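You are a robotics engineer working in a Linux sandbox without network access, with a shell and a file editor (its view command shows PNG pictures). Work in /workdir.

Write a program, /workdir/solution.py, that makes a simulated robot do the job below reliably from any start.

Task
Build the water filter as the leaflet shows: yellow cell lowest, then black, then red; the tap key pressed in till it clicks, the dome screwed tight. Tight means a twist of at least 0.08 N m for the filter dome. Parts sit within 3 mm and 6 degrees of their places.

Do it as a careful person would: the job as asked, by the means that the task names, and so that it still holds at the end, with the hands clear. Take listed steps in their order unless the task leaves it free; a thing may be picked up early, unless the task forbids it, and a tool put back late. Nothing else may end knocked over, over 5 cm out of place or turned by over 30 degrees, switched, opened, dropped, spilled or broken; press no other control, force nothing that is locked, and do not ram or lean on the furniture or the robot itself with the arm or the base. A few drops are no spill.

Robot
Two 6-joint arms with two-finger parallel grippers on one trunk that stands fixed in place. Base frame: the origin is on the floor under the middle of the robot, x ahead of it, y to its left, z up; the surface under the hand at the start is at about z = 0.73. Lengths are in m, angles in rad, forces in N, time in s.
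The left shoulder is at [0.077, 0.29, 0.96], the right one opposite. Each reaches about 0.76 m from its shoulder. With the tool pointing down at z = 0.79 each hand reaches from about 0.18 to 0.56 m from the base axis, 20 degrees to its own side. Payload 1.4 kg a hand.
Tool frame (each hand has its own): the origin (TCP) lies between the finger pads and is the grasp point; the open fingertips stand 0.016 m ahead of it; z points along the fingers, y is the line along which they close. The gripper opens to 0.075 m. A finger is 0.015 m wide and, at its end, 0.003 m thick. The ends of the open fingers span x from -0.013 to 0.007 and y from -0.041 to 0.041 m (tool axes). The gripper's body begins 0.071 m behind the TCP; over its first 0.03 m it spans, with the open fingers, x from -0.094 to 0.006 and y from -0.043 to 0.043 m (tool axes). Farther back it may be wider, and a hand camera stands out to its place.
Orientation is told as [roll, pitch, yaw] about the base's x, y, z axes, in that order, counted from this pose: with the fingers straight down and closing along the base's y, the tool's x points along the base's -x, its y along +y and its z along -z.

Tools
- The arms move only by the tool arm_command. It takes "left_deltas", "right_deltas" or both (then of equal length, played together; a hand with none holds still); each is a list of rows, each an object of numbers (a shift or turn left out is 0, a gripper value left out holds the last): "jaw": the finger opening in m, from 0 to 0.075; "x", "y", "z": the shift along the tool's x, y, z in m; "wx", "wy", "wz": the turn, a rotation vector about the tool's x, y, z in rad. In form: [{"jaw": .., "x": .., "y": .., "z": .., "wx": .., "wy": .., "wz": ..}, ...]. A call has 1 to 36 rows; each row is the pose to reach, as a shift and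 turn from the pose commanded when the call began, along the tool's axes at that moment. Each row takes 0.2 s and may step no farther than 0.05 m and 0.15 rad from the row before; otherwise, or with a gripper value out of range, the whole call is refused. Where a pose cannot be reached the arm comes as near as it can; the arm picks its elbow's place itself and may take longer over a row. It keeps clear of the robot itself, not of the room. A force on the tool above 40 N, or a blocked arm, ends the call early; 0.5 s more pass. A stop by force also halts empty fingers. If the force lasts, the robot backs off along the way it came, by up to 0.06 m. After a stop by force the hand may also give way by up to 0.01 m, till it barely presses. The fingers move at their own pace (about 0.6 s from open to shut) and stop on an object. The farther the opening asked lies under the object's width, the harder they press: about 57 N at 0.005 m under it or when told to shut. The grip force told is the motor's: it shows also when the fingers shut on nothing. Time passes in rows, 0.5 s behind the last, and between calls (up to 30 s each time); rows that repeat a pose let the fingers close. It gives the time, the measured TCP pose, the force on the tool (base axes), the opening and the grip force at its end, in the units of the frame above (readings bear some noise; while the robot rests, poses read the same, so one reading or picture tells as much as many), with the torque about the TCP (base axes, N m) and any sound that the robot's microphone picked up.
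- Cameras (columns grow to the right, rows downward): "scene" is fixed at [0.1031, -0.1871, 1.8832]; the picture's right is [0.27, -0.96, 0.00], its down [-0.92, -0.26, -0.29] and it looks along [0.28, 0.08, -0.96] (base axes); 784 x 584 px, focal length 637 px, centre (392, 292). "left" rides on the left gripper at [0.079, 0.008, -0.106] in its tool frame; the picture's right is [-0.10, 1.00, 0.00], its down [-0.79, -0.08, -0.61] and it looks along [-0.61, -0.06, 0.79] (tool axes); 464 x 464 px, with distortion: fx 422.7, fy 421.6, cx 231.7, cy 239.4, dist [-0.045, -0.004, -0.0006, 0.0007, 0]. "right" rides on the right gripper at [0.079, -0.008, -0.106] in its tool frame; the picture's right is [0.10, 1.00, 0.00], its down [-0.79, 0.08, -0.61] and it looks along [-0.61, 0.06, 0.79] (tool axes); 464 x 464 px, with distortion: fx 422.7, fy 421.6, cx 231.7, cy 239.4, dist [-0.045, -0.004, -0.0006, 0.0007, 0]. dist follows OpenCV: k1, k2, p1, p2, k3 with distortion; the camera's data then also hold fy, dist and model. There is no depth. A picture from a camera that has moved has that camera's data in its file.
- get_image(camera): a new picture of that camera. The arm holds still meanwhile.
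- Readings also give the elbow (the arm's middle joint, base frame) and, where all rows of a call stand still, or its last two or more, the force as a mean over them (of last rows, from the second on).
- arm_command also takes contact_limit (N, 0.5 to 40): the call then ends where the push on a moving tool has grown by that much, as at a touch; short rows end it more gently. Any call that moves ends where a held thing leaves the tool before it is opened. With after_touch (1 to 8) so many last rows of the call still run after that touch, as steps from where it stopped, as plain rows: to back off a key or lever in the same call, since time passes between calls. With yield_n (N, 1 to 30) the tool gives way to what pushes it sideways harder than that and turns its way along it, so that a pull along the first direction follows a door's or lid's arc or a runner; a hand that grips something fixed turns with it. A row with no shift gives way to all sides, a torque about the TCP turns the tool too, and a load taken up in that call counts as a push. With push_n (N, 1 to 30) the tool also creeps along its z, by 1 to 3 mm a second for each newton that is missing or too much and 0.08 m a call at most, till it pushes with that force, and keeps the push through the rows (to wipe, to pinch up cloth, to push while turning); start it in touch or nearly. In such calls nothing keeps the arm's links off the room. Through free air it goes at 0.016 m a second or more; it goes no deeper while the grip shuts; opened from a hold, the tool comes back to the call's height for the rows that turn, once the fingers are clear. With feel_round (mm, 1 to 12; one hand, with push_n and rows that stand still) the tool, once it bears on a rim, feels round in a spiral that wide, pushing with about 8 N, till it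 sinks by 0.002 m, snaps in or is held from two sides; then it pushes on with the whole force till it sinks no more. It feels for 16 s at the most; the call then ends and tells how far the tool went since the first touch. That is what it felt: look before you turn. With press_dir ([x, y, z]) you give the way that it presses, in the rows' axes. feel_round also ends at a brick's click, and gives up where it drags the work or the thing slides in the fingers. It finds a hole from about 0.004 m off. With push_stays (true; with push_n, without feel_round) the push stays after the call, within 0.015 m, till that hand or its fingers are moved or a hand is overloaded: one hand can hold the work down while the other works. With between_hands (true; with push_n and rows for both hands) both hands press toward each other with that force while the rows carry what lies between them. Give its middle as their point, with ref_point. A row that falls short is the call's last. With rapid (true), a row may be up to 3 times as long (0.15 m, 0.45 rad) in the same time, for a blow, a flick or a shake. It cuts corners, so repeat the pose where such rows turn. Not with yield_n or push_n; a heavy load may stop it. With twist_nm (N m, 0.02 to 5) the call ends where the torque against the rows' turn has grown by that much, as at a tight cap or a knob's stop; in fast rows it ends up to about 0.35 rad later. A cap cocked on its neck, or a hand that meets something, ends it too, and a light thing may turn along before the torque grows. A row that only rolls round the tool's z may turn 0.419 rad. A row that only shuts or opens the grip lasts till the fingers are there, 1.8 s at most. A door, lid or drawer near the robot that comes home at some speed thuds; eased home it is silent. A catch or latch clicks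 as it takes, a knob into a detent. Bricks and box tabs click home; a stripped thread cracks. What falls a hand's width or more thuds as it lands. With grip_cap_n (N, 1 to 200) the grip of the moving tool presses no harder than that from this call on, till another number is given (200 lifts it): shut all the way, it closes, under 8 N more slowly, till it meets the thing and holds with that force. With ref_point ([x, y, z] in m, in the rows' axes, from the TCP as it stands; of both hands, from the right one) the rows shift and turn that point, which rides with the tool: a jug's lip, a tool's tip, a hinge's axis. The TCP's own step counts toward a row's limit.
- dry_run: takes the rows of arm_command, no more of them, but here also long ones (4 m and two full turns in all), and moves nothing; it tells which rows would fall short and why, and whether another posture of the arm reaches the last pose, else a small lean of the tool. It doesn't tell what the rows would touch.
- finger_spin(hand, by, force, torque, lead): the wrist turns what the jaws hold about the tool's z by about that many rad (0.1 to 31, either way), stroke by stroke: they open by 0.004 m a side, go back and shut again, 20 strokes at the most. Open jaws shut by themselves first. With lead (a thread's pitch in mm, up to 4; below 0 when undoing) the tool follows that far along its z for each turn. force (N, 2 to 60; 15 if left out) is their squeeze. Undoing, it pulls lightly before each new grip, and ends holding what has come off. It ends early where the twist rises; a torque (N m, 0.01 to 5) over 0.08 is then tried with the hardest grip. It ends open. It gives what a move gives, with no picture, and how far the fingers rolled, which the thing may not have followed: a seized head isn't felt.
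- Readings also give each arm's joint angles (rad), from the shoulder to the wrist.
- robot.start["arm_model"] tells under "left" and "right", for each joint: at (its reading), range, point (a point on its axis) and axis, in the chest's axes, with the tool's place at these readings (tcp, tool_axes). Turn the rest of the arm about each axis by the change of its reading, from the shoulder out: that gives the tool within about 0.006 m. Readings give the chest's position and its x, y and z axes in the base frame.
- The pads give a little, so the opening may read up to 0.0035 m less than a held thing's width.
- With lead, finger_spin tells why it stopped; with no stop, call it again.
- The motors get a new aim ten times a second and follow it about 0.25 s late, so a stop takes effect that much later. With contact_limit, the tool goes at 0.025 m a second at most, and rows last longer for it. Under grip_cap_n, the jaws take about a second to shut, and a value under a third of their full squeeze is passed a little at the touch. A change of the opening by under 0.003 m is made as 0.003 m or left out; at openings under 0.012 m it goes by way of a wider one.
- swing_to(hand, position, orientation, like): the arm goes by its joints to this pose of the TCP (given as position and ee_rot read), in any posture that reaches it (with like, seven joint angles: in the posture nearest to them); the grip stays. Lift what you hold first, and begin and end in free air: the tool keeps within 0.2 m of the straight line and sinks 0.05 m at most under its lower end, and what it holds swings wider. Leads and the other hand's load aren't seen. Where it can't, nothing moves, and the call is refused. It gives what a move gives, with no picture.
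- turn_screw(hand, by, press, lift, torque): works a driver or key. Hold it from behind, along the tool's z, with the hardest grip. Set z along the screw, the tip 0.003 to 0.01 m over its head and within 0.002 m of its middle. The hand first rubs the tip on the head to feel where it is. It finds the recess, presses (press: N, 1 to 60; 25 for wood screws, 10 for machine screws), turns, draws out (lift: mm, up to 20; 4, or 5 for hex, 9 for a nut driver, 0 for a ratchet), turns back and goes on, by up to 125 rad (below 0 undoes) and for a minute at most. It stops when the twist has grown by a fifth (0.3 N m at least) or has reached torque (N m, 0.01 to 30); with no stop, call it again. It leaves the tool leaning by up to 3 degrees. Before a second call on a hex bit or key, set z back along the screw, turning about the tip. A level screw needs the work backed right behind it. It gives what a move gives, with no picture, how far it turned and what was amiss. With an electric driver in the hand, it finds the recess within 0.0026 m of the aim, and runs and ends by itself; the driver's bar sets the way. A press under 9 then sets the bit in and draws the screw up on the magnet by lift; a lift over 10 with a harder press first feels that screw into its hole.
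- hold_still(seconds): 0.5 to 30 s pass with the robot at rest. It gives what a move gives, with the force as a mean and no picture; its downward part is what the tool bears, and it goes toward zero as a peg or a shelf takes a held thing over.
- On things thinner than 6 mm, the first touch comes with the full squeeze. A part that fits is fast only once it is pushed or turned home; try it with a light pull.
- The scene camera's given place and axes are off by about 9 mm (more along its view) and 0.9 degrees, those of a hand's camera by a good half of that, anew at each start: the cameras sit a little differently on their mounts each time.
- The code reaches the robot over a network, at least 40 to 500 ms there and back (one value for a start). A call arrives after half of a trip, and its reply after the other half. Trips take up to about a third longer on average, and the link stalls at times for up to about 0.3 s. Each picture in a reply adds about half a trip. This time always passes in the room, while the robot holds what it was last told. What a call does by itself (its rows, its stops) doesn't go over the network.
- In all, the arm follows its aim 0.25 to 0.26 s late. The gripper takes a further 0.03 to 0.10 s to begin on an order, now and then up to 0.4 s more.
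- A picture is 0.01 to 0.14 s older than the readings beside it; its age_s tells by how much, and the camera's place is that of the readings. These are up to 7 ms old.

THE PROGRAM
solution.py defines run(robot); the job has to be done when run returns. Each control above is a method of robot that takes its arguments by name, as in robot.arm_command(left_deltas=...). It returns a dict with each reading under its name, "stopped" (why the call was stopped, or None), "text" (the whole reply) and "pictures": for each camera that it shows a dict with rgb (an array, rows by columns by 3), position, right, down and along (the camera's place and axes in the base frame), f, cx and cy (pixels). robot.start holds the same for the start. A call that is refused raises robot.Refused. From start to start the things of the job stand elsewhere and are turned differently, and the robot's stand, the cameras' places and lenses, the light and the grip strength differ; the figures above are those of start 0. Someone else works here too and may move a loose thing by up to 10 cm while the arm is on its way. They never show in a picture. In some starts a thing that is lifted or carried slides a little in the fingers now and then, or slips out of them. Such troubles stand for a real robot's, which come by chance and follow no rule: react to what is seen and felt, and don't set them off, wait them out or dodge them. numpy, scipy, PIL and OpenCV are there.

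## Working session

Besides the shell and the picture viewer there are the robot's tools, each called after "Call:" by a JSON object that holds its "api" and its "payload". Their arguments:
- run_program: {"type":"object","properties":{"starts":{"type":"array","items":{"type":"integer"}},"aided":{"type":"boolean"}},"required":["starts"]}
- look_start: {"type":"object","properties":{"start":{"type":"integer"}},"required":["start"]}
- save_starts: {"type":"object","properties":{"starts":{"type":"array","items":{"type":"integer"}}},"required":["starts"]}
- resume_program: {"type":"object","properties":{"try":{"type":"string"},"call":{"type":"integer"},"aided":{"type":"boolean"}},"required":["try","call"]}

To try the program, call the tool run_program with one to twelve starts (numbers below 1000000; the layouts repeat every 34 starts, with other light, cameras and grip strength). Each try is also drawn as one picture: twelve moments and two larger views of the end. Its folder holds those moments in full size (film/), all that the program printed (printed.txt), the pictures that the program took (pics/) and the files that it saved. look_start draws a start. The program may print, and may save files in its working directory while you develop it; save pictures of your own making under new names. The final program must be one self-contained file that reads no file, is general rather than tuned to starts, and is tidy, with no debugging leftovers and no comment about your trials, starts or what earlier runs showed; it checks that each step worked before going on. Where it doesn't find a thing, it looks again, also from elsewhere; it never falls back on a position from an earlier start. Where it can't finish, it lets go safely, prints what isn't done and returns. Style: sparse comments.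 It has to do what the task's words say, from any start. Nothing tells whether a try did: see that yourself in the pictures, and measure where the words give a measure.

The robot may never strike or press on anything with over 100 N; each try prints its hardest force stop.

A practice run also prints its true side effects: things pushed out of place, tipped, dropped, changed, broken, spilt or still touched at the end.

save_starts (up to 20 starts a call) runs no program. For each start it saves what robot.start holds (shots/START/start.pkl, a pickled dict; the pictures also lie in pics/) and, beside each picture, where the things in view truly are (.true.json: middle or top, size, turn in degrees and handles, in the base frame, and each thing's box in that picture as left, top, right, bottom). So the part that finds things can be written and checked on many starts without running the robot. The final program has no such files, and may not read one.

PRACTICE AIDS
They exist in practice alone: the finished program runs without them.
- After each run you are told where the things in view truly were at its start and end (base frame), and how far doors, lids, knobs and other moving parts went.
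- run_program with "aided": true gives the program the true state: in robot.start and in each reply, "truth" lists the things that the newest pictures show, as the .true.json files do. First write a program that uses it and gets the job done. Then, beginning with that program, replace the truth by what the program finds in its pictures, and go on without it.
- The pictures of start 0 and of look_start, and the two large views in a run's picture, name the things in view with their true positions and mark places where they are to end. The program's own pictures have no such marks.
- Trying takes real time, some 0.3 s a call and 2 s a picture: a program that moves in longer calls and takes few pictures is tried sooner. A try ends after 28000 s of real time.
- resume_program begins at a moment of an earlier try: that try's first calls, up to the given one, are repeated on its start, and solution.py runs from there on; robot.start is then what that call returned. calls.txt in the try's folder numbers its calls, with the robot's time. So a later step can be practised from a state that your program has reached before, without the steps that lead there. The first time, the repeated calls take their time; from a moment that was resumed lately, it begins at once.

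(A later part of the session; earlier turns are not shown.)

```bash
cd /workdir && cat dev/p1.py dev/p2.py
```

```text
"""Builds the water filter from its loose parts with two arms, guided by the cameras.

The arms' readings are off by millimetres and degrees, so the program calibrates both arms
against the parts it sees, and measures each held part and its seat again before joining them.
Lengths are in metres and poses are 4x4 matrices; the tables of shapes are in millimetres.
"""
import contextlib
import itertools
import math

import cv2
import numpy as np
from scipy.sparse.csgraph import dijkstra
from scipy.spatial.distance import cdist
from scipy.spatial.transform import Rotation

MM = 1e-3
X, Y, Z = np.eye(3)
BOARD, TABLE = 0.742, 0.730
FINGERS_DOWN = np.diag([-1.0, 1.0, -1.0])
WIDE = 0.075


class Failed(Exception):
    """A step did not work."""


class Unreachable(Failed):
    """A pose is out of an arm's reach."""

    def __init__(self):
        super().__init__("a pose was out of reach")


class Dropped(Failed):
    """A part slipped out of the fingers."""

    def __init__(self, name, place):
        super().__init__(f"the {name} slipped out of the fingers")
        self.place = place


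# ---------------------------------------------------------------- poses

def norm(v):
    return np.linalg.norm(v, axis=-1)


def unit(v):
    return v / (norm(v)[..., None] + 1e-12)


def skew(v):
    return np.array([[0, -v[2], v[1]], [v[2], 0, -v[0]], [-v[1], v[0], 0]])


def turn(w):
    return cv2.Rodrigues(np.asarray(w, float))[0]


def turn_of(R):
    return Rotation.from_matrix(R).as_rotvec()


def turn_onto(a, b):
    """The least turn that takes the direction a to the direction b."""
    axis = np.cross(a, b)
    return turn(unit(axis if norm(axis) > 1e-9 else np.cross(a, X + 0.3 * Y)) * math.atan2(norm(axis), a @ b))


def pose(p=(0, 0, 0), R=np.eye(3)):
    T = np.eye(4)
    T[:3, :3], T[:3, 3] = R, p
    return T


def inverse(T):
    return pose(-T[:3, :3].T @ T[:3, 3], T[:3, :3].T)


def apply(T, points):
    return points @ T[:3, :3].T + T[:3, 3]


def shifted(T, shift):
    return pose(T[:3, 3] + shift, T[:3, :3])


def nudged(T, d):
    return pose(T[:3, 3] + d[:3], turn(d[3:]) @ T[:3, :3])


def gap(A, B):
    """The shift and turn that take pose B to pose A."""
    return np.r_[A[:3, 3] - B[:3, 3], turn_of(A[:3, :3] @ B[:3, :3].T)]


def lever(r):
    """Carries a small shift and turn over to a point that lies r farther on."""
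    L = np.eye(6)
    L[:3, 3:] = -skew(r)
    return L


def both(R):
    return np.kron(np.eye(2), R)


def aim(yaw, pitch):
    """A tool orientation with the fingers leaning by pitch from straight down towards yaw."""
    return turn(Z * yaw) @ turn(-Y * pitch) @ FINGERS_DOWN


def righted(T):
    return pose(T[:3, 3], turn_onto(T[:3, 2], Z) @ T[:3, :3])


def tilt_of(T):
    return math.acos(np.clip(T[2, 2], -1, 1))


# ---------------------------------------------------------------- the arm as it truly is

class Linkage:
    """One arm's kinematics, with the errors between its readings and its true pose."""

    NEUTRAL = np.array([0, 0, math.pi / 2, math.pi / 2, math.pi / 2, 0])
    LOW = np.array([-2.58, -1.53, 0.33, -1.53, 0.04, -2.05])
    HIGH = np.array([3.0, 2.05, 3.05, 1.53, 3.1, 2.05])
    FLEX = np.array([0, 0.8, 0.1, 8.9, 19.8, 0]) * 1e-3
    LASH = np.array([-2.3, -0.3, 0, -0.1, -0.9, -0.5]) * 1e-3
    # joint offsets, shift and tilt of the shoulder, shift and turn of the camera, extra flex
    USUAL = np.r_[-4, -2, 0, -10, -15, 0, 0, 0, 0, 0, -12, 0, np.zeros(12)] * 1e-3
    SPREAD = np.r_[7, 13, 10, 38, 24, 30, 8, 4, 4, 4, 8, 3, 4.5, 4.5, 4.5, 8, 8, 8,
                   0.01, 0.3, 0.3, 2, 4, 0.01] * 1e-3

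    def __init__(self, side):
        self.side = side
        s = self.sign = 1 if side == "left" else -1
        self.axes = np.array([-s * Z, Y, Y, Y, s * X, s * Z])
        self.pivots = np.array([[0.06, 0, 0.919], [0.08, 0, 0.96], [0.08, 0, 1.224], [0.325, 0, 1.284],
                                [0.3645, 0, 1.21], [0.325, 0, 1.1746]]) + 0.3 * s * Y
        self.rest = pose([0.281, 0.3 * s, 1.0437], FINGERS_DOWN)
        self.twists = np.zeros((6, 4, 4))
        for twist, axis, pivot in zip(self.twists, self.axes, self.pivots):
            twist[:3, :3], twist[:3, 3] = skew(axis), -np.cross(axis, pivot)
        self.camera_rest = pose([0.0792, 0.0077 * s, -0.1073],
                                turn(Z * s * 0.0977) @ turn(-Y * 0.659) @ turn(Z * math.pi / 2))
        self.errors = self.USUAL.copy()

    def links(self, q):
        angle = (q - self.NEUTRAL)[..., None, None]
        T = np.eye(4) + np.sin(angle) * self.twists + (1 - np.cos(angle)) * (self.twists @ self.twists)
        for i in range(1, 6):
            T[..., i, :, :] = T[..., i - 1, :, :] @ T[..., i, :, :]
        return T

    def joint_lines(self, links):
        R = links[..., :3, :3]
        return (R @ self.pivots[..., None])[..., 0] + links[..., :3, 3], (R @ self.axes[..., None])[..., 0]

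    def nominal(self, q):
        return self.links(q)[..., 5, :, :] @ self.rest

    def weight(self, q):
        """The torques that the links' weight puts on the joints."""
        links = self.links(q)
        P, A = self.joint_lines(links)
        hand = apply(links[5] @ self.rest, np.array([[-0.044, 0, -0.1562], [-0.039, 0, -0.0912]]))
        centres = np.vstack([(P[1] + P[2]) / 2, (P[2] + P[3]) / 2, P[4], hand])
        borne = np.triu(np.ones((6, 6)))[:, 1:] * [1.3, 0.9, 0.45, 0.4, 0.6] * 9.81
        moment = borne @ centres - borne.sum(1)[:, None] * P
        return A[:, 1] * moment[:, 0] - A[:, 0] * moment[:, 1]

    def slip(self, weight, way):
        return self.errors[:6] + (self.FLEX + self.errors[18:]) * weight + self.LASH * way

    def shoulder(self):
        R = turn(self.errors[9:12])
        return pose(self.errors[6:9] + self.pivots[0] - R @ self.pivots[0], R)

    def mount(self):
        return nudged(self.camera_rest, self.errors[12:18])

    def tool(self, q, way=0):
        return self.shoulder() @ self.nominal(q + self.slip(self.weight(q), way))

    def camera(self, q, way, weight):
        """The camera's true pose and how each of the errors moves it."""
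        links = self.shoulder() @ self.links(q + self.slip(weight, way))
        P, A = self.joint_lines(links)
        tool = links[5] @ self.rest
        T = tool @ self.mount()
        joints = np.vstack([np.cross(A, T[:3, 3] - P).T, A.T])
        return T, np.hstack([joints, lever(T[:3, 3] - P[0]), both(tool[:3, :3]), joints * weight])

    def solve_nominal(self, T):
        x, z = T[:3, 0], T[:3, 2]
        wrist = T[:3, 3] - 0.1663 * z - 0.044 * x - [0.06, 0.3 * self.sign, 0.96]
        azimuth = math.atan2(wrist[1], wrist[0])
        c, s = math.cos(azimuth), math.sin(azimuth)
        lean = math.atan2(c * z[0] + s * z[1], -z[2])
        out = math.hypot(wrist[0], wrist[1]) - 0.02 - 0.074 * math.sin(lean)
        up = wrist[2] + 0.074 * math.cos(lean)
        upper, fore = 0.264, math.hypot(0.245, 0.06)
        bend = (out * out + up * up - upper * upper - fore * fore) / (2 * upper * fore)
        if abs(bend) >= 1:
            return None
        bend = math.acos(bend)
        q2 = math.atan2(out, up) - math.atan2(fore * math.sin(bend), upper + fore * math.cos(bend))
        q3 = bend + math.atan2(0.06, 0.245)
        q5 = math.pi / 2 + self.sign * math.asin(np.clip(c * z[1] - s * z[0], -1, 1))
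        ahead = np.array([c * math.cos(lean), s * math.cos(lean), math.sin(lean)])
        q6 = math.atan2(-ahead @ T[:3, 1], -ahead @ x) * self.sign
        return np.array([-self.sign * azimuth, q2, q3, math.pi - lean - q2 - q3, q5, q6])

    def solve(self, T, margin=0.03):
        """The readings at which the tool truly has the pose T, or None if it is out of reach."""
        q = self.solve_nominal(inverse(self.shoulder()) @ T)
        if q is None:
            return None
        q = q - self.slip(self.weight(q - self.errors[:6]), 0)
        return q if self.leeway(q) > margin else None

    def leeway(self, q):
        return min((q - self.LOW).min(), (self.HIGH - q).min())


# ---------------------------------------------------------------- shapes

COLOURS = ("white", "glass", "blue", "yellow", "red", "black")


class Shape:
    """A part as upright tubes (colour, inner and outer radius, bottom, top, x, y) and its visible edges.

    rims are circles (radius, height, x), sides are cones (radius and height of both ends, x)
    whose outline shows, lines are chains of corners, and cap is a rounded top (radius, base, height).
    """

    def __init__(self, tubes, rims=(), sides=(), lines=(), cap=()):
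        def table(rows, width):
            return np.array([list(row) + [0] * (width - len(row)) for row in rows], float).reshape(-1, width) * MM

        self.colours = np.array([COLOURS.index(tube[0]) for tube in tubes], int)
        self.tubes = table([tube[1:] for tube in tubes], 6)
        self.opaque = self.tubes[self.colours != COLOURS.index("glass")]
        self.rims, self.sides, self.cap = table(rims, 3), table(sides, 5), np.array(cap) * MM
        self.lines = [(a, b) for chain in lines for a, b in itertools.pairwise(np.array(chain) * MM)]
        self.hull = np.array([[x + r * math.cos(a), y + r * math.sin(a), z] for _, r, low, high, x, y in self.tubes
                              for z in (low, high) for a in np.linspace(0, 2 * math.pi, 16 if r < 0.04 else 32, False)])
        self.hull = self.hull.reshape(-1, 3)
        self.corners = self.hull[np.unique(np.round(self.hull / 0.012), axis=0, return_index=True)[1]]
        self.height = self.tubes[:, 3].max(initial=0)
        self.radius = norm(self.hull[:, :2]).max(initial=0)
        self.girth = self.tubes[:, 1].max(initial=0)
        self.middle = Z * self.height / 2

    def edges(self, eye, spacing):
        """Points on the edges seen from eye, and the edges' directions there."""
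        points, ways = [], []

        def line(a, b):
            n = int(np.clip(norm(np.cross(b - a, unit(a - eye))) / spacing, 1, 30))
            points.append(a + (b - a) * (np.arange(n)[:, None] + 0.5) / n)
            ways.append(np.tile(unit(b - a), (n, 1)))

        for r, z, x in self.rims:
            n = int(np.clip(2 * math.pi * r / spacing, 12, 110))
            c = np.exp(2j * math.pi * np.arange(n) / n)
            points.append(np.c_[x + r * c.real, r * c.imag, np.full(n, z)])
            ways.append(np.c_[-c.imag, c.real, np.zeros(n)])
        for r0, z0, r1, z1, x in self.sides:
            level = complex(eye[0] - x, eye[1])
            cos = (r0 + (r1 - r0) * (eye[2] - z0) / (z1 - z0)) / (abs(level) + 1e-9)
            for sign in (-1, 1) if abs(cos) < 0.97 else ():
                c = level / abs(level) * complex(cos, sign * math.sqrt(1 - cos * cos))
                line(np.array([x + r0 * c.real, r0 * c.imag, z0]), np.array([x + r1 * c.real, r1 * c.imag, z1]))
        for a, b in self.lines:
            line(a, b)
        if len(self.cap):
            r, z, h = self.cap
            scale = np.array([r, r, h])
            e = (eye - Z * z) / scale
            c = np.exp(2j * math.pi * np.linspace(0, 1, int(np.clip(2 * math.pi * r / spacing, 12, 110)), False))
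            u, v = turn_onto(Z, unit(e))[:, :2].T
            circle = e / (e @ e) + math.sqrt(max(1 - 1 / (e @ e), 0)) * (np.outer(c.real, u) + np.outer(c.imag, v))
            points.append((circle * scale + Z * z)[circle[:, 2] > 0])
            ways.append(unit(np.cross(e, circle) * scale)[circle[:, 2] > 0])
        return np.vstack(points), np.vstack(ways)

    def distance(self, points):
        inner, outer, low, high, x, y = self.tubes.T
        r = np.hypot(points[..., :1] - x, points[..., 1:2] - y)
        across = np.maximum(r - outer, np.where(inner > 0, inner - r, -1))
        along = np.maximum(points[..., 2:] - high, low - points[..., 2:])
        return np.where((across > 0) & (along > 0), np.hypot(across, along), np.maximum(across, along)).min(-1)


def entries(tubes, eye, rays, shrink=0.0):
    """At which multiple of each ray it first enters each tube; infinite for a miss."""
    inner, outer, low, high, x, y = tubes.T
    dx, dy, dz = rays.T[..., None] + 1e-12
    flat = dx * dx + dy * dy
    nearest = ((x - eye[0]) * dx + (y - eye[1]) * dy) / flat
    passing = (x - eye[0]) ** 2 + (y - eye[1]) ** 2 - nearest * nearest * flat
    within = np.sqrt(np.maximum((outer - shrink) ** 2 - passing, 0) / flat)
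    hollow = np.sqrt(np.maximum(np.where(inner > 0, inner + shrink, 0) ** 2 - passing, 0) / flat)
    a, b = (low + shrink - eye[2]) / dz, (high - shrink - eye[2]) / dz
    first = np.maximum(np.maximum(np.minimum(a, b), nearest - within), 0)
    first = np.where(abs(first - nearest) < hollow, nearest + hollow, first)
    return np.where(first < np.minimum(np.maximum(a, b), nearest + within), first, np.inf)


def cell(colour):
    return Shape([(colour, 0, 15, 0, 20), (colour, 0, 16.5, 1.5, 18.5)],
                 [(16.5, 1.25), (16.5, 18.5), (14.75, 19.9)], [(16.45, 2, 16.45, 18)])


def paddle(x):
    half = [(12.7, 20.2), (15.05, 35.8), (14.1, 38.6), (11.25, 39.8)]
    return [(x, -y, z) for y, z in half] + [(x, y, z) for y, z in half[::-1]]


CELLS = ("yellow", "black", "red")
SHAPES = {
    "tank": Shape(
        [("white", 0, 74, 0, 18), ("white", 0, 70, 18, 22), ("glass", 66.5, 70, 22, 125),
         ("white", 7.05, 12.1, 36, 57.5, -100), ("white", 0, 7, 36, 50, -82), ("white", 0, 7, 36, 50, -73)],
        [(74.2, 0.5), (74.2, 18), (70, 22), (28.1, 25.5), (70, 125), (66.5, 124.6),
         (7.05, 57.4, -100), (12.1, 57.7, -100), (12.1, 36.3, -100)],
        [(70, 25, 70, 122), (12.1, 38, 12.1, 55, -100)]),
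    "key": Shape(
        [("blue", 0, 6.6, 0, 16), ("blue", 0, 10.5, 16, 20), ("blue", 0, 4, 30, 39, 0, -10.8),
         ("blue", 0, 4, 30, 39, 0, 10.8)] + [("blue", 0, 4, 20, 40, 0, y) for y in (-8, -4, 0, 4, 8)],
        [(6.5, 0.5), (10.4, 16.05), (10.4, 20.1)], [(6.85, 1, 6.85, 15)], [paddle(-3.8), paddle(3.8)]),
    "case": Shape(
        [("white", 0, 27.3, 0, 21), ("white", 0, 7, 21, 47)],
        [(27.2, 20.7), (27.35, 1.3), (7.1, 45.9)], [(7, 23, 7, 44), (27.3, 3, 27.3, 19)]),
    "deck": Shape(
        [("white", 21, 66, 0, 8), ("white", 21, 75.2, 8, 12.8), ("white", 71.1, 75.2, 8, 20.5),
         ("white", 21, 25, 8, 26.5)],
        [(75.2, 20.7), (71.1, 19), (75.2, 8), (71.2, 12.8), (25, 12.9), (21, 26.1), (25, 26.4)]),
    "sleeve": Shape(
        [("white", 17.3, 24.6, 52.4, 65), ("glass", 17.3, 20.6, 0, 52.4)],
        [(24.5, 64.9), (24.5, 52.4), (17.2, 63.7), (20.75, 2.8)], [(20.45, 4, 20.45, 50), (24.5, 54, 24.5, 64)]),
    **{colour: cell(colour) for colour in CELLS},
    "dome": Shape(
        [("blue", 0, 29, 0, 20.7), ("white", 0, 29, 20.7, 38), ("white", 0, 26.3, 38, 46),
         ("white", 0, 19, 46, 53.5), ("white", 0, 10, 53.5, 57.6)],
        [(29, 0.3), (29.15, 21.3)], [(29, 2, 29, 21), (28.4, 24, 28.2, 36)], cap=(28.2, 37.2, 22)),
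    "ring": Shape(
        [("glass", 66.5, 70, 0, 85), ("blue", 69.9, 70.3, 68, 77.7)],
        [(69.8, 0), (66.6, 0.1), (70, 84.6), (66.7, 84.8), (70.2, 68), (70.2, 77.7)], [(70, 2, 70, 65)]),
< truncated lines 355-362 >
...-11), (-24, 7, -11)]
FINGER_ROOT = [(6, 0, -11), (6, 7.7, -11), (-29, 1, -11), (-24, 7, -11), (7, 24.3, -53), (7, 24, -71), (7, 2, -71),
               (-80, 3, -68), (-70, 22, -68)]
RACK = np.array([(10, y, z) for y in (-70, 70) for z in (-67, -90)]) * MM


def on_fingers(corners, opening):
    """Corners of one finger, in millimetres from its pad, on both fingers in the tool's frame."""
    return [(np.array(corners) + Y * opening / MM / 2) * [1, side, 1] for side in (-1, 1)]


# ---------------------------------------------------------------- pictures

def ramp(value, nothing, full):
    return np.clip((value - nothing) / (full - nothing), 0, 1)


def sample(image, pixels):
    pixels = pixels.astype(np.float32)
    return cv2.remap(image, pixels[..., 0], pixels[..., 1], cv2.INTER_LINEAR)


class Match:
    """Where a shape was found in a picture, how well it fits, and what that says about its pose."""

    def __init__(self, T, edges=0.0, colour=0.0, shown=0.0, evidence=None, doubt=None):
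        self.pose, self.edges, self.colour, self.shown = T, edges, colour, shown
        self.evidence, self.doubt = evidence, doubt
        self.quality = (edges + colour) / 2


class Shot:
    """A picture prepared for finding shapes in it, taken by a camera with the pose self.camera."""

    PAD, BINS = 170, 8

    def __init__(self, picture, camera):
        self.camera = camera
        self.focal = np.array([picture["f"], picture.get("fy", picture["f"])])
        self.centre = np.array([picture["cx"], picture["cy"]])
        self.dist = picture.get("dist", np.zeros(5))
        rgb = cv2.GaussianBlur(picture["rgb"].astype(np.float32), (0, 0), 0.8)
        self.size = np.array(rgb.shape[1::-1])
        self.masked = np.zeros(rgb.shape[:2], np.uint8)
        self.screens = []
        light = cv2.GaussianBlur(rgb.mean(2), (0, 0), 2)[..., None] + 12
        mixed = rgb @ np.array([[0.33, 0.33, 0.33], [0.9, 0, -0.9], [-0.45, 0.9, -0.45]], np.float32).T
        self.slope = [cv2.Sobel(mixed, -1, 1 - i, i) / 8 / light for i in (0, 1)]
        r, g, b = np.moveaxis(np.log(cv2.GaussianBlur(rgb, (0, 0), 0.6) + 3), 2, 0)
        warm, level = r - b, g - np.percentile(g, 80)
        plain = ramp(warm, -0.65, -0.4) * ramp(r - g, 0.6, 0.4)
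        self.colours = np.array([
            plain * ramp(warm - 0.15 * level, 0.42, 0.22) * ramp(level, -1.0, -0.6),
            plain * ramp(warm, 0.4, 0.15) * ramp(level, -1.3, -0.9),
            ramp(warm, -0.3, -0.6),
            ramp(g - b, 0.42, 0.65) * ramp(r - g, 0.5, 0.35),
            ramp(r - g, 0.45, 0.7),
            plain * ramp(warm, 0.55, 0.25) * ramp(level, -0.35, -0.75)])
        self.cache = {}

    def pixels(self, points):
        local = (points - self.camera[:3, 3]) @ self.camera[:3, :3]
        x, y = np.moveaxis(local[..., :2] / np.maximum(local[..., 2:], 0.005), -1, 0)
        k1, k2, p1, p2 = self.dist[:4]
        r2 = np.minimum(x * x + y * y, 2)
        radial = 1 + k1 * r2 + k2 * r2 * r2
        bent = [x * radial + 2 * p1 * x * y + p2 * (r2 + 2 * x * x), y * radial + p1 * (r2 + 2 * y * y) + 2 * p2 * x * y]
        return np.stack(bent, -1) * self.focal + self.centre

    def depth(self, points):
        return (points - self.camera[:3, 3]) @ self.camera[:3, 2]

    def in_picture(self, pixels, border=3):
        return ((pixels > border) & (pixels < self.size - 1 - border)).all(-1)

    def unmasked(self, pixels):
        ok = self.in_picture(pixels)
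        ok[ok] = self.masked[pixels[ok, 1].astype(int), pixels[ok, 0].astype(int)] == 0
        return ok

    def mask(self, points, margin):
        outline = cv2.convexHull(np.clip(self.pixels(points), -3000, 3000).astype(np.int32))
        cv2.fillConvexPoly(self.masked, outline, 1)
        cv2.polylines(self.masked, [outline], True, 1, 2 * margin)
        self.cache.clear()

    def mask_balls(self, centres, radii):
        for pixel, depth, radius in zip(self.pixels(centres), self.depth(centres), radii):
            if depth > radius and self.in_picture(pixel, -300):
                cv2.circle(self.masked, pixel.astype(int).tolist(), int(radius * self.focal[0] / depth) + 2, 1, -1)
        self.cache.clear()

    def mask_fingers(self, tool, opening, own=True):
        for piece in (FINGER_TIP, FINGER_ROOT):
            for corners in on_fingers(piece, opening):
                self.mask(apply(tool, corners * MM), 4)
        if own:
            self.mask(apply(tool, RACK), 4)

    def unscreened(self, points, own):
        """Which points no other part hides."""
        ok, eye = self.depth(points) > 0.02, self.camera[:3, 3]
        for shape, T in self.screens:
            if shape is not own:
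                local = (eye - T[:3, 3]) @ T[:3, :3]
                ok &= entries(shape.opaque, local, (points - eye) @ T[:3, :3], 0.3 * MM).min(1) > 1
        return ok

    def outline(self, shape, T):
        """The shape's edge points that should show, with their pixels and the edges' normals."""
        eye = (self.camera[:3, 3] - T[:3, 3]) @ T[:3, :3]
        spacing = norm(eye - shape.middle) / self.focal[0] * (3 if self.focal[0] > 500 else 5)
        points, ways = shape.edges(eye, spacing)
        free = entries(shape.opaque, eye, points - eye, 0.7 * MM).min(1, initial=np.inf) > 1
        points, ways = apply(T, points[free]), ways[free] @ T[:3, :3].T
        pixels = self.pixels(points)
        along = unit(self.pixels(points + 1e-4 * ways) - pixels)
        return points, pixels, np.c_[-along[:, 1], along[:, 0]], self.unscreened(points, shape)

    def in_view(self, shape, T):
        """The share of the shape's edges that should show."""
        _, pixels, _, ok = self.outline(shape, T)
        return (ok & self.unmasked(pixels)).mean()

    def patches(self, shape, T):
        """Pixels on and just around the shape, the colour to look at there, and its weight for or against."""
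        eye = (self.camera[:3, 3] - T[:3, 3]) @ T[:3, :3]
        ahead = unit(shape.middle - eye)
        across = turn_onto(Z, ahead)[:, :2]
        flat = ((shape.hull - eye) @ across) / np.maximum((shape.hull - eye) @ ahead, 0.02)[:, None]
        low, high, n = flat.min(0), flat.max(0), 22
        grid = np.stack(np.meshgrid(*np.linspace(low - 0.12 * (high - low), high + 0.12 * (high - low), n).T), -1)
        rays = ahead + grid.reshape(-1, 2) @ across.T
        hits = entries(shape.tubes, eye, rays)
        hit = np.isfinite(hits.min(1))
        colour = np.where(hit, shape.colours[(hits + (shape.colours == COLOURS.index("glass"))).argmin(1)], -1)
        points = apply(T, eye + rays * np.where(hit, hits.min(1), norm(shape.middle - eye))[:, None])
        pixels, colours, weights = [], [], []
        at, ok = self.pixels(points), self.unscreened(points, shape)
        for c in np.unique(colour[hit]):
            inside = colour == c
            near = cv2.dilate(inside.reshape(n, n).astype(np.uint8), np.ones((5, 5))).ravel() > 0
            around = near & ~hit if c < 2 else near & ~inside
            for chosen, weight in ((inside, 1.0), (around, -0.5 if c < 2 else -1.0)):
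                pixels.append(at[chosen & ok])
                colours.append(np.full((chosen & ok).sum(), c))
                weights.append(np.full((chosen & ok).sum(), weight * (0.5 if c == 1 else 1) / max(chosen.sum(), 4)))
        weights = np.concatenate(weights)
        return np.vstack(pixels), np.concatenate(colours), weights / (abs(weights).sum() + 1e-9)

    def maps(self, slack):
        """For each edge direction and colour, how much speaks for it within slack pixels."""
        if slack not in self.cache:
            gx, gy = self.slope
            xx, yy, xy = (gx * gx).sum(2), (gy * gy).sum(2), (gx * gy).sum(2)
            strength, angle = np.sqrt(xx + yy), np.arctan2(2 * xy, xx - yy)
            kernel = cv2.getStructuringElement(cv2.MORPH_ELLIPSE, (2 * slack - 1,) * 2)
            edges = np.array([
                cv2.GaussianBlur(cv2.dilate(ramp(strength * ramp(np.cos(angle - 2 * math.pi * i / self.BINS), 0.2, 0.85),
                                                 0.012, 0.05), kernel), (0, 0), 0.5 * slack)
                for i in range(self.BINS)])
            edges = edges - 0.5 * np.roll(edges, self.BINS // 2, 0) - 0.25
            colours = [cv2.GaussianBlur(c, (0, 0), 0.6 * slack) - 0.5 for c in self.colours]
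            stack = np.concatenate([edges, colours]) * (self.masked == 0)
            self.cache[slack] = np.pad(stack.astype(np.float32), [(0, 0)] + [(self.PAD, self.PAD)] * 2)
        return self.cache[slack]

    def slide(self, shape, T, reach, slack):
        """The best shift of the shape's image within reach pixels, and its score."""
        _, pixels, normals, ok = self.outline(shape, T)
        bins = np.round(np.arctan2(normals[ok, 1], normals[ok, 0]) * self.BINS / math.pi).astype(int) % self.BINS
        pixels, weights = pixels[ok], np.full(len(bins), 1 / max(len(ok), 1))
        if len(shape.tubes):
            at, colours, votes = self.patches(shape, T)
            pixels, bins, weights = np.vstack([pixels, at]), np.r_[bins, colours + self.BINS], np.r_[weights, votes]
        step = max(1, round(0.7 * slack))
        reach = math.ceil(min(reach, 76) / step) * step
        shifts = np.arange(-reach, reach + 1, step)
        maps, total = self.maps(slack), np.zeros((len(shifts),) * 2, np.float32)
        ok = self.in_picture(pixels, -80)
        for (u, v), c, w in zip(np.round(pixels[ok]).astype(int) + self.PAD, bins[ok], weights[ok].astype(np.float32)):
            total += w * maps[c, v - reach:v + reach + 1:step, u - reach:u + reach + 1:step]
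        row, column = np.unravel_index(total.argmax(), total.shape)
        return np.array([shifts[column], shifts[row]]), total[row, column]

    def sensitivity(self, points, normals, origin):
        """How far each point's image moves along its normal for a small shift and turn about origin."""
        local = (points - self.camera[:3, 3]) @ self.camera[:3, :3]
        g = np.c_[normals, -(normals * local[:, :2]).sum(1) / local[:, 2]] * self.focal[0] / local[:, 2:]
        g = g @ self.camera[:3, :3].T
        return np.c_[g, np.cross(points - origin, g)]

    def image_doubt(self, shape, T, doubt):
        J = self.sensitivity(np.tile(apply(T, shape.middle), (2, 1)), np.eye(2), T[:3, 3])
        return J, J @ doubt @ J.T + 0.01 * np.eye(2)

    def moved_by(self, shape, T, shift, doubt):
        """The likeliest pose at which the shape's image lies shifted by so many pixels."""
        goal = self.pixels(apply(T, shape.middle)) + shift
        for _ in range(3):
            J, spread = self.image_doubt(shape, T, doubt)
            T = nudged(T, doubt @ J.T @ np.linalg.solve(spread, goal - self.pixels(apply(T, shape.middle))))
        return T

    def nearest_edges(self, pixels, normals, reach):
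        """For each point, how far along its normal the likeliest edge lies, and how distinct it is."""
        offsets = np.arange(-reach - 1, reach + 1.1, 0.5)
        gx, gy = (sample(s, pixels[:, None] + offsets[:, None] * normals[:, None]) for s in self.slope)
        nx, ny = normals.T[..., None, None]
        edge = np.maximum(norm(gx * nx + gy * ny) - norm(gx * ny - gy * nx), 0)
        peaks = (edge[:, 1:-1] >= edge[:, :-2]) & (edge[:, 1:-1] > edge[:, 2:])
        appeal = peaks * np.sqrt(edge[:, 1:-1]) * np.exp(-0.7 * (offsets[1:-1] / reach) ** 2)
        i, j = np.arange(len(pixels)), appeal.argmax(1) + 1
        a, b, c = edge[i, j - 1], edge[i, j], edge[i, j + 1]
        fine = np.clip(0.25 * (a - c) / (a - 2 * b + c - 1e-9), -0.25, 0.25)
        return offsets[j] + fine, ramp(b, 0.008, 0.04) * (appeal.max(1) > 0)

    def polish(self, shape, T, expected, doubt, reaches=(3, 2, 2)):
        """Fits the shape's edges, beginning at the pose T."""
        prior = np.linalg.inv(doubt + 1e-10 * np.eye(6))
        for reach in reaches:
            points, pixels, normals, ok = self.outline(shape, T)
            ok &= self.unmasked(pixels)
            if ok.sum() < 10:
                return Match(T)
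            miss, distinct = self.nearest_edges(pixels[ok], normals[ok], reach)
            J = self.sensitivity(points[ok], normals[ok], T[:3, 3])
            step, astray = np.zeros(6), gap(T, expected)
            for scale in (reach, reach / 2, reach / 3, max(reach / 4, 0.5)):
                w = distinct / (1 + ((miss - J @ step) / scale) ** 2) * min(6, 300 / ok.sum())
                H = J.T @ (J * w[:, None])
                step = np.linalg.solve(H + prior, J.T @ (w * miss) - prior @ astray)
            T, miss = nudged(T, step), miss - J @ step
        edges = colour = (distinct * ramp(abs(miss), 1.8, 0.8)).mean()
        if len(shape.tubes):
            at, colours, votes = self.patches(shape, T)
            seen = self.unmasked(at)
            found = self.colours[colours[seen], at[seen, 1].round().astype(int), at[seen, 0].round().astype(int)]
            colour = votes[seen] @ found / (votes[seen].clip(0).sum() + 1e-3)
        evidence = np.linalg.qr(np.c_[J, -miss] * np.sqrt(w)[:, None], mode="r")[:6]
        return Match(T, edges, colour, ok.mean(), evidence, np.linalg.inv(H + prior))

    def shows(self, colour, pixel, reach, size):
        (u0, v0), (u1, v1) = np.maximum([pixel - reach - size, pixel + reach + size], 0).astype(int)
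        return self.colours[colour, v0:v1, u0:u1].sum() > 0.2 * size * size

    def find(self, shape, guesses, doubt, keep=3, allowed=None):
        """The best fit of the shape near any of the guessed poses, each as uncertain as doubt."""
        tried = []
        for T in guesses:
            middle = apply(T, shape.middle)
            if self.depth(middle) < 0.05:
                continue
            size = max(shape.radius, 0.01) * self.focal[0] / self.depth(middle)
            reach = 3 * math.sqrt(np.linalg.eigvalsh(self.image_doubt(shape, T, doubt)[1])[1]) + 2
            if not self.in_picture(self.pixels(middle), -min(reach + size / 2, 110)):
                continue
            if len(set(shape.colours)) == 1 and not self.shows(shape.colours[0], self.pixels(middle), reach, size):
                continue
            slack = 1 if size < 25 or self.focal[0] > 500 or reach < 6 else 2 if size < 50 or reach < 15 else 4
            tried.append((*self.slide(shape, T, reach, slack), slack, T))
        matches = [Match(None)]
        for shift, _, slack, expected in sorted(tried, key=lambda t: -t[1]):
            T = self.moved_by(shape, expected, shift, doubt)
            if allowed and not allowed(T):
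                continue
            T = self.moved_by(shape, T, self.slide(shape, T, 3 * slack, slack)[0], doubt)
            matches.append(self.polish(shape, T, expected, doubt, (2 * slack + 1, slack + 2, 3, 2, 2)))
            if len(matches) > keep:
                break
        return max(matches, key=lambda m: m.quality * min(1, 0.4 + m.shown))
```

```bash
cd /workdir && sed -n 120,140p dev/p2.py; cat dev/p3.py
```

```text
    **{colour: cell(colour) for colour in CELLS},
    "dome": Shape(
        [("blue", 0, 29, 0, 20.7), ("white", 0, 29, 20.7, 38), ("white", 0, 26.3, 38, 46),
         ("white", 0, 19, 46, 53.5), ("white", 0, 10, 53.5, 57.6)],
        [(29, 0.3), (29.15, 21.3)], [(29, 2, 29, 21), (28.4, 24, 28.2, 36)], cap=(28.2, 37.2, 22)),
    "ring": Shape(
        [("glass", 66.5, 70, 0, 85), ("blue", 69.9, 70.3, 68, 77.7)],
        [(69.8, 0), (66.6, 0.1), (70, 84.6), (66.7, 84.8), (70.2, 68), (70.2, 77.7)], [(70, 2, 70, 65)]),
    "lid": Shape(
        [("white", 0, 66, 0, 8), ("white", 0, 73.5, 8, 11.5), ("white", 0, 48, 11.5, 15), ("white", 0, 22, 15, 18.5),
         ("blue", 0, 11.3, 18.5, 28), ("blue", 0, 12.5, 28, 36), ("blue", 0, 10.5, 36, 39)],
        [(73.5, 11.5), (73.4, 7.5), (10.8, 18.5), (12.9, 35.6), (10, 38.7)], [(10.9, 20, 12.5, 34)]),
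}
FINGER_OUTLINE = np.array([(-48.9, 2.2, -33.4), (-15.8, 0.1, 3.8), (-5.1, 0.2, 16.3), (5.5, 0.1, 16),
                           (6.2, 2.9, 15.6), (6.1, 7.7, -11.3), (6.9, 24.3, -53)])
FINGER_TIP = [*FINGER_OUTLINE[1:6], (6, 0, -11), (-29, 1, -11), (-24, 7, -11)]
FINGER_ROOT = [(6, 0, -11), (6, 7.7, -11), (-29, 1, -11), (-24, 7, -11), (7, 24.3, -53), (7, 24, -71), (7, 2, -71),
               (-80, 3, -68), (-70, 22, -68)]
RACK = np.array([(10, y, z) for y in (-70, 70) for z in (-67, -90)]) * MM



# ---------------------------------------------------------------- what is where

def doubt_of(across, up, tilt, spin):
    return np.diag(np.array([across, across, up, tilt, tilt, spin]) ** 2)


STANDING = doubt_of(0.02, 0.0002, 0.002, 0.001)
ANYHOW = doubt_of(0.02, 0.005, 0.2, 0.2)
LYING_KEY = turn(Y * 1.885)


def resting(shape, spot, R=np.eye(3), floor=BOARD):
    """The pose of a part turned by R that has its middle over spot and rests on the floor."""
    p = np.r_[spot[:2], 0] - R @ shape.middle
    return pose([p[0], p[1], floor - (shape.hull @ R[2]).min()], R)


class Thing:
    """A part for as long as it stays at one place; with a base, that place is expected relative to the base."""

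    def __init__(self, name, T, doubt, base=None):
        self.name, self.shape, self.base = name, SHAPES[name], base
        self.pose, self.assumed = T, inverse(base.pose) @ T if base else T
        self.spread = self.doubt = doubt
        self.close_looks = 0

    @property
    def middle(self):
        return apply(self.pose, self.shape.middle)


class View:
    """The posture at which a picture was taken, and what was found in it."""

    def __init__(self, arm=None, q=None, way=None):
        self.arm, self.q, self.way = arm, q, way
        self.weight = arm.weight(q) if arm else None
        self.sightings = []


class World:
    """Estimates the places of the parts together with the errors of both arms and of the scene camera."""

    JOINT_NOISE = np.array([0.7, 0.7, 0.7, 1.2, 1.2, 1.2]) * 1e-3
    SCENE_SPREAD = np.array([0.01, 0.01, 0.015, 0.016, 0.016, 0.016])
    FIT_NOISE = np.array([0.2 * MM] * 3 + [0.003] * 3)

    def __init__(self, arms, scene):
        self.arms, self.scene, self.scene_errors = arms, scene, np.zeros(6)
        self.things, self.views, self.slots = {}, [], {}
        self.middle = np.array([0.43, 0.0])
        self.adjust()

    def camera(self, view):
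        """A view's camera pose, the unknowns it depends on, how it does, and its own noise."""
        if view.arm is None:
            return nudged(self.scene, self.scene_errors), self.slots["scene"], np.eye(6), np.zeros((6, 6))
        T, J = view.arm.camera(view.q, view.way, view.weight)
        return T, self.slots[view.arm], J, J[:, :6] * self.JOINT_NOISE

    def note(self, view, camera, thing, match):
        """Records a match; thing is None for the hand's own fingers."""
        E = np.c_[match.evidence[:, :6] @ both(camera[:3, :3]), match.evidence[:, 6]]
        view.sightings.append((thing, inverse(camera) @ match.pose, E))
        if view not in self.views:
            self.views.append(view)
            del self.views[24:-40]

    def add_view(self, view, H, b):
        camera, slot, J, noise = self.camera(view)
        rows = np.zeros((len(view.sightings), 6, len(b) + 1))
        shared, own = np.zeros((len(rows) * 6, 6)), np.eye(len(rows) * 6)
        for k, (thing, relative, E) in enumerate(view.sightings):
            T = thing.pose if thing else camera @ inverse(view.arm.mount())
            rows[k, :, -1] = r = E[:, :6] @ gap(inverse(camera) @ T, relative) + E[:, 6]
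            by_thing = E[:, :6] @ both(camera[:3, :3].T)
            by_camera = -by_thing @ lever(T[:3, 3] - camera[:3, 3])
            block = slice(6 * k, 6 * k + 6)
            if thing:
                rows[k][:, self.slots[thing]] = by_thing
                rows[k][:, slot] = by_camera @ J
                shared[block] = by_camera @ noise
            else:
                rows[k][:, slot[12:18]] = by_camera @ J[:, 12:18]
            by_size = by_thing[:, :3] @ (T[:3, 3] - camera[:3, 3]) * (0.001 + 0.1 * MM / thing.shape.girth if thing else 0)
            alone = np.eye(6) + (by_thing * self.FIT_NOISE ** 2) @ by_thing.T + np.outer(by_size, by_size)
            surprise = r @ np.linalg.solve(alone + shared[block] @ shared[block].T, r)
            own[block, block] = alone * (1 + surprise / 8) * (1 if thing else 4)
        rows = np.linalg.solve(np.linalg.cholesky(own + shared @ shared.T), rows.reshape(len(own), -1))
        used = np.flatnonzero(rows[:, :-1].any(0))
        H[np.ix_(used, used)] += rows[:, used].T @ rows[:, used]
        b[used] += rows[:, used].T @ rows[:, -1]

    def add_expectation(self, thing, H, b):
        slot, J, expected = self.slots[thing], np.eye(6), thing.assumed
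        if thing.base:
            expected = thing.base.pose @ expected
            slot, J = np.r_[slot, self.slots[thing.base]], np.c_[J, -lever((expected - thing.base.pose)[:3, 3])]
        firmness = J.T @ np.linalg.inv(thing.spread)
        H[np.ix_(slot, slot)] += firmness @ J
        b[slot] += firmness @ gap(thing.pose, expected)

    def adjust(self, rounds=6):
        things = [thing for view in self.views for thing, _, _ in view.sightings if thing]
        things += [thing for thing in self.things.values() if thing.base]
        things = list(dict.fromkeys(things + [thing.base for thing in things if thing.base]))
        sizes = [len(arm.errors) for arm in self.arms] + [6] * (1 + len(things))
        ends = np.cumsum(sizes)
        self.slots = {key: np.arange(end - size, end)
                      for key, size, end in zip([*self.arms, "scene", *things], sizes, ends)}
        for _ in range(rounds):
            H, b = np.zeros((ends[-1], ends[-1])), np.zeros(ends[-1])
            priors = [(arm.SPREAD, arm.errors - arm.USUAL) for arm in self.arms] + [(self.SCENE_SPREAD, self.scene_errors)]
            for slot, (spread, astray) in zip(self.slots.values(), priors):
                H[slot, slot], b[slot] = 1 / spread ** 2, astray / spread ** 2
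            for thing in things:
                self.add_expectation(thing, H, b)
            for view in self.views:
                self.add_view(view, H, b)
            self.doubt = np.linalg.inv(H)
            step = -self.doubt @ b
            for arm in self.arms:
                arm.errors = arm.errors + step[self.slots[arm]]
            self.scene_errors = self.scene_errors + step[self.slots["scene"]]
            for thing in things:
                slot = self.slots[thing]
                thing.pose, thing.doubt = nudged(thing.pose, step[slot]), self.doubt[np.ix_(slot, slot)]
            if step @ H @ step < 0.3:
                break

    def seeming_doubt(self, view, T, thing=None):
        """How uncertain a pose is as seen from a view: by the camera's errors and by the thing's own."""
        camera, slot, J, noise = self.camera(view)
        L = -lever(T[:3, 3] - camera[:3, 3])
        J, extra = L @ J, L @ noise @ noise.T @ L.T + np.diag(self.FIT_NOISE ** 2)
        if thing in self.slots:
            J, slot = np.c_[J, np.eye(6)], np.r_[slot, self.slots[thing]]
        elif thing:
            extra = extra + thing.doubt
        return J @ self.doubt[np.ix_(slot, slot)] @ J.T + extra

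    def finger_sightings(self, arm):
        return sum(thing is None for view in self.views if view.arm is arm for thing, _, _ in view.sightings)

    def see_fingers(self, shot, view, opening):
        mount = view.arm.mount()
        tool = shot.camera @ inverse(mount)
        slot = self.slots[view.arm][12:18]
        L = both(tool[:3, :3]) @ lever(-mount[:3, 3])
        doubt = L @ self.doubt[np.ix_(slot, slot)] @ L.T + np.diag(self.FIT_NOISE ** 2) * 4
        depths = (-2, -1, 0, 1, 2) if doubt[:3, :3].trace() > (3 * MM) ** 2 else (0,)
        match = shot.find(Shape([], lines=on_fingers(FINGER_OUTLINE, opening)),
                          [shifted(tool, shot.camera[:3, 2] * 4 * MM * d) for d in depths], doubt)
        if match.edges > 0.45:
            self.note(view, shot.camera, None, match)
            self.adjust()
            shot.camera = self.camera(view)[0]
        return match

    def screen(self, shot):
        shot.screens = [(thing.shape, thing.pose) for thing in self.things.values()]

    def recognise(self, shot, view, thing):
        """Looks for a known thing where it is expected."""
        doubt = self.seeming_doubt(view, thing.pose, thing) * 2
        match = shot.find(thing.shape, [thing.pose], doubt)
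        if convincing(match):
            self.note(view, shot.camera, thing, match)
            thing.close_looks += view.arm is not None
            return match
        return None

    def recognise_all(self, shot, view, skip=()):
        """Refines the camera's pose and the things' places by all that the picture shows."""
        matches = {}
        self.screen(shot)
        for thing in sorted(self.things.values(), key=lambda t: -t.shape.girth):
            if thing.name not in skip and (match := self.recognise(shot, view, thing)):
                matches[thing.name] = match
                moved = norm(shot.pixels(apply(match.pose, thing.shape.middle)) - shot.pixels(thing.middle))
                if moved > 4 or view.arm and thing.name in ("tank", "deck"):
                    self.refresh(shot, view)
        self.refresh(shot, view)
        return matches

    def refresh(self, shot, view):
        self.adjust()
        shot.camera = self.camera(view)[0]
        self.screen(shot)

    def spots(self, near=None, within=0.0):
        """Places at which to look for a part: all over the work top, or around a point."""
        grid = np.array(list(itertools.product(np.arange(0.19, 0.76, 0.06), np.arange(-0.6, 0.62, 0.06))))
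        if near is not None:
            grid = grid - grid[len(grid) // 2 + 10] + near[:2]
            grid = grid[norm(grid - near[:2]) < within + 0.03]
        if "tank" in self.things:
            ahead, aside = (grid - self.middle).T
            grid = grid[(ahead > -0.26) & (ahead < 0.2) & (aside > -0.56) & (aside < 0.49)]
        return grid

    def floor(self, spot):
        ahead, aside = spot[:2] - self.middle
        return TABLE if "tank" in self.things and (ahead < -0.21 or abs(aside) > 0.44) else BOARD

    def vacant(self, name, T):
        shape = SHAPES[name]
        middle = apply(T, shape.middle)
        return all(norm((middle - other.middle)[:2]) > shape.girth + other.shape.girth - 0.008
                   for other in self.things.values() if other.name != name)

    def seek(self, shot, view, name, spots, anyhow=False):
        """The best match for a part on one of the spots, lying as it usually does or anyhow."""
        shape = SHAPES[name]
        ahead = shot.camera[:3, 3] + shot.camera[:3, 2] * min(1, 1.3 * (shot.camera[2, 3] - BOARD))
        doubt = self.seeming_doubt(view, pose(ahead)) + (ANYHOW if anyhow else usual_spread(name))
        guesses = [resting(shape, spot, R, self.floor(spot)) for R in attitudes(name, anyhow) for spot in spots]
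        return shot.find(shape, guesses, doubt, 24 if anyhow else 6, lambda T: self.vacant(name, T))

    def adopt(self, shot, view, name, match, anyhow=False):
        T = match.pose if anyhow else settled(name, match.pose, self.floor(match.pose[:3, 3]))
        thing = self.things[name] = Thing(name, T, ANYHOW if anyhow else usual_spread(name))
        self.note(view, shot.camera, thing, match)
        self.refresh(shot, view)
        if name == "tank":
            self.middle = thing.pose[:2, 3].copy()

    def discover(self, shot, view):
        """Finds the missing parts that the picture shows plainly, the plainest first."""
        self.screen(shot)
        matches = {name: self.seek(shot, view, name, self.spots()) for name in SHAPES if name not in self.things}
        for name in sorted(matches, key=lambda n: -matches[n].quality - SHAPES[n].girth):
            if plain(matches[name]) and plain(match := self.seek(shot, view, name, self.spots())):
                self.adopt(shot, view, name, match)


def usual_spread(name):
    return STANDING + doubt_of(0, 0, 0, {"key": 0.2, "tank": 0.05}.get(name, 0))


def attitudes(name, anyhow):
    """Orientations in which to look for a part."""
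    if not anyhow or name == "tank":
        return [turn(Z * a * math.pi / 8) @ LYING_KEY for a in range(16)] if name == "key" else [np.eye(3)]
    return [turn(Z * yaw) @ turn(Y * tilt) @ turn(Z * roll)
            for tilt in np.arange(5 if name in CELLS else 9) * math.pi / 8
            for yaw in np.linspace(0, 2 * math.pi, max(1, round(16 * math.sin(tilt))), False)
            for roll in np.linspace(0, math.pi, 6 if name == "key" else 1, False)]


def settled(name, T, floor=BOARD):
    """The pose in which a part usually rests that is nearest to T."""
    R = turn(Z * math.atan2(T[1, 2], T[0, 2])) @ LYING_KEY if name == "key" else righted(T)[:3, :3]
    return resting(SHAPES[name], apply(T, SHAPES[name].middle), R, floor)


def convincing(match):
    return match.shown > 0.25 and match.edges > 0.5 and match.colour > 0.16 and match.quality > 0.45


def plain(match):
    return match.shown > 0.5 and match.edges > 0.58 and match.colour > 0.2 and match.quality > 0.52
```

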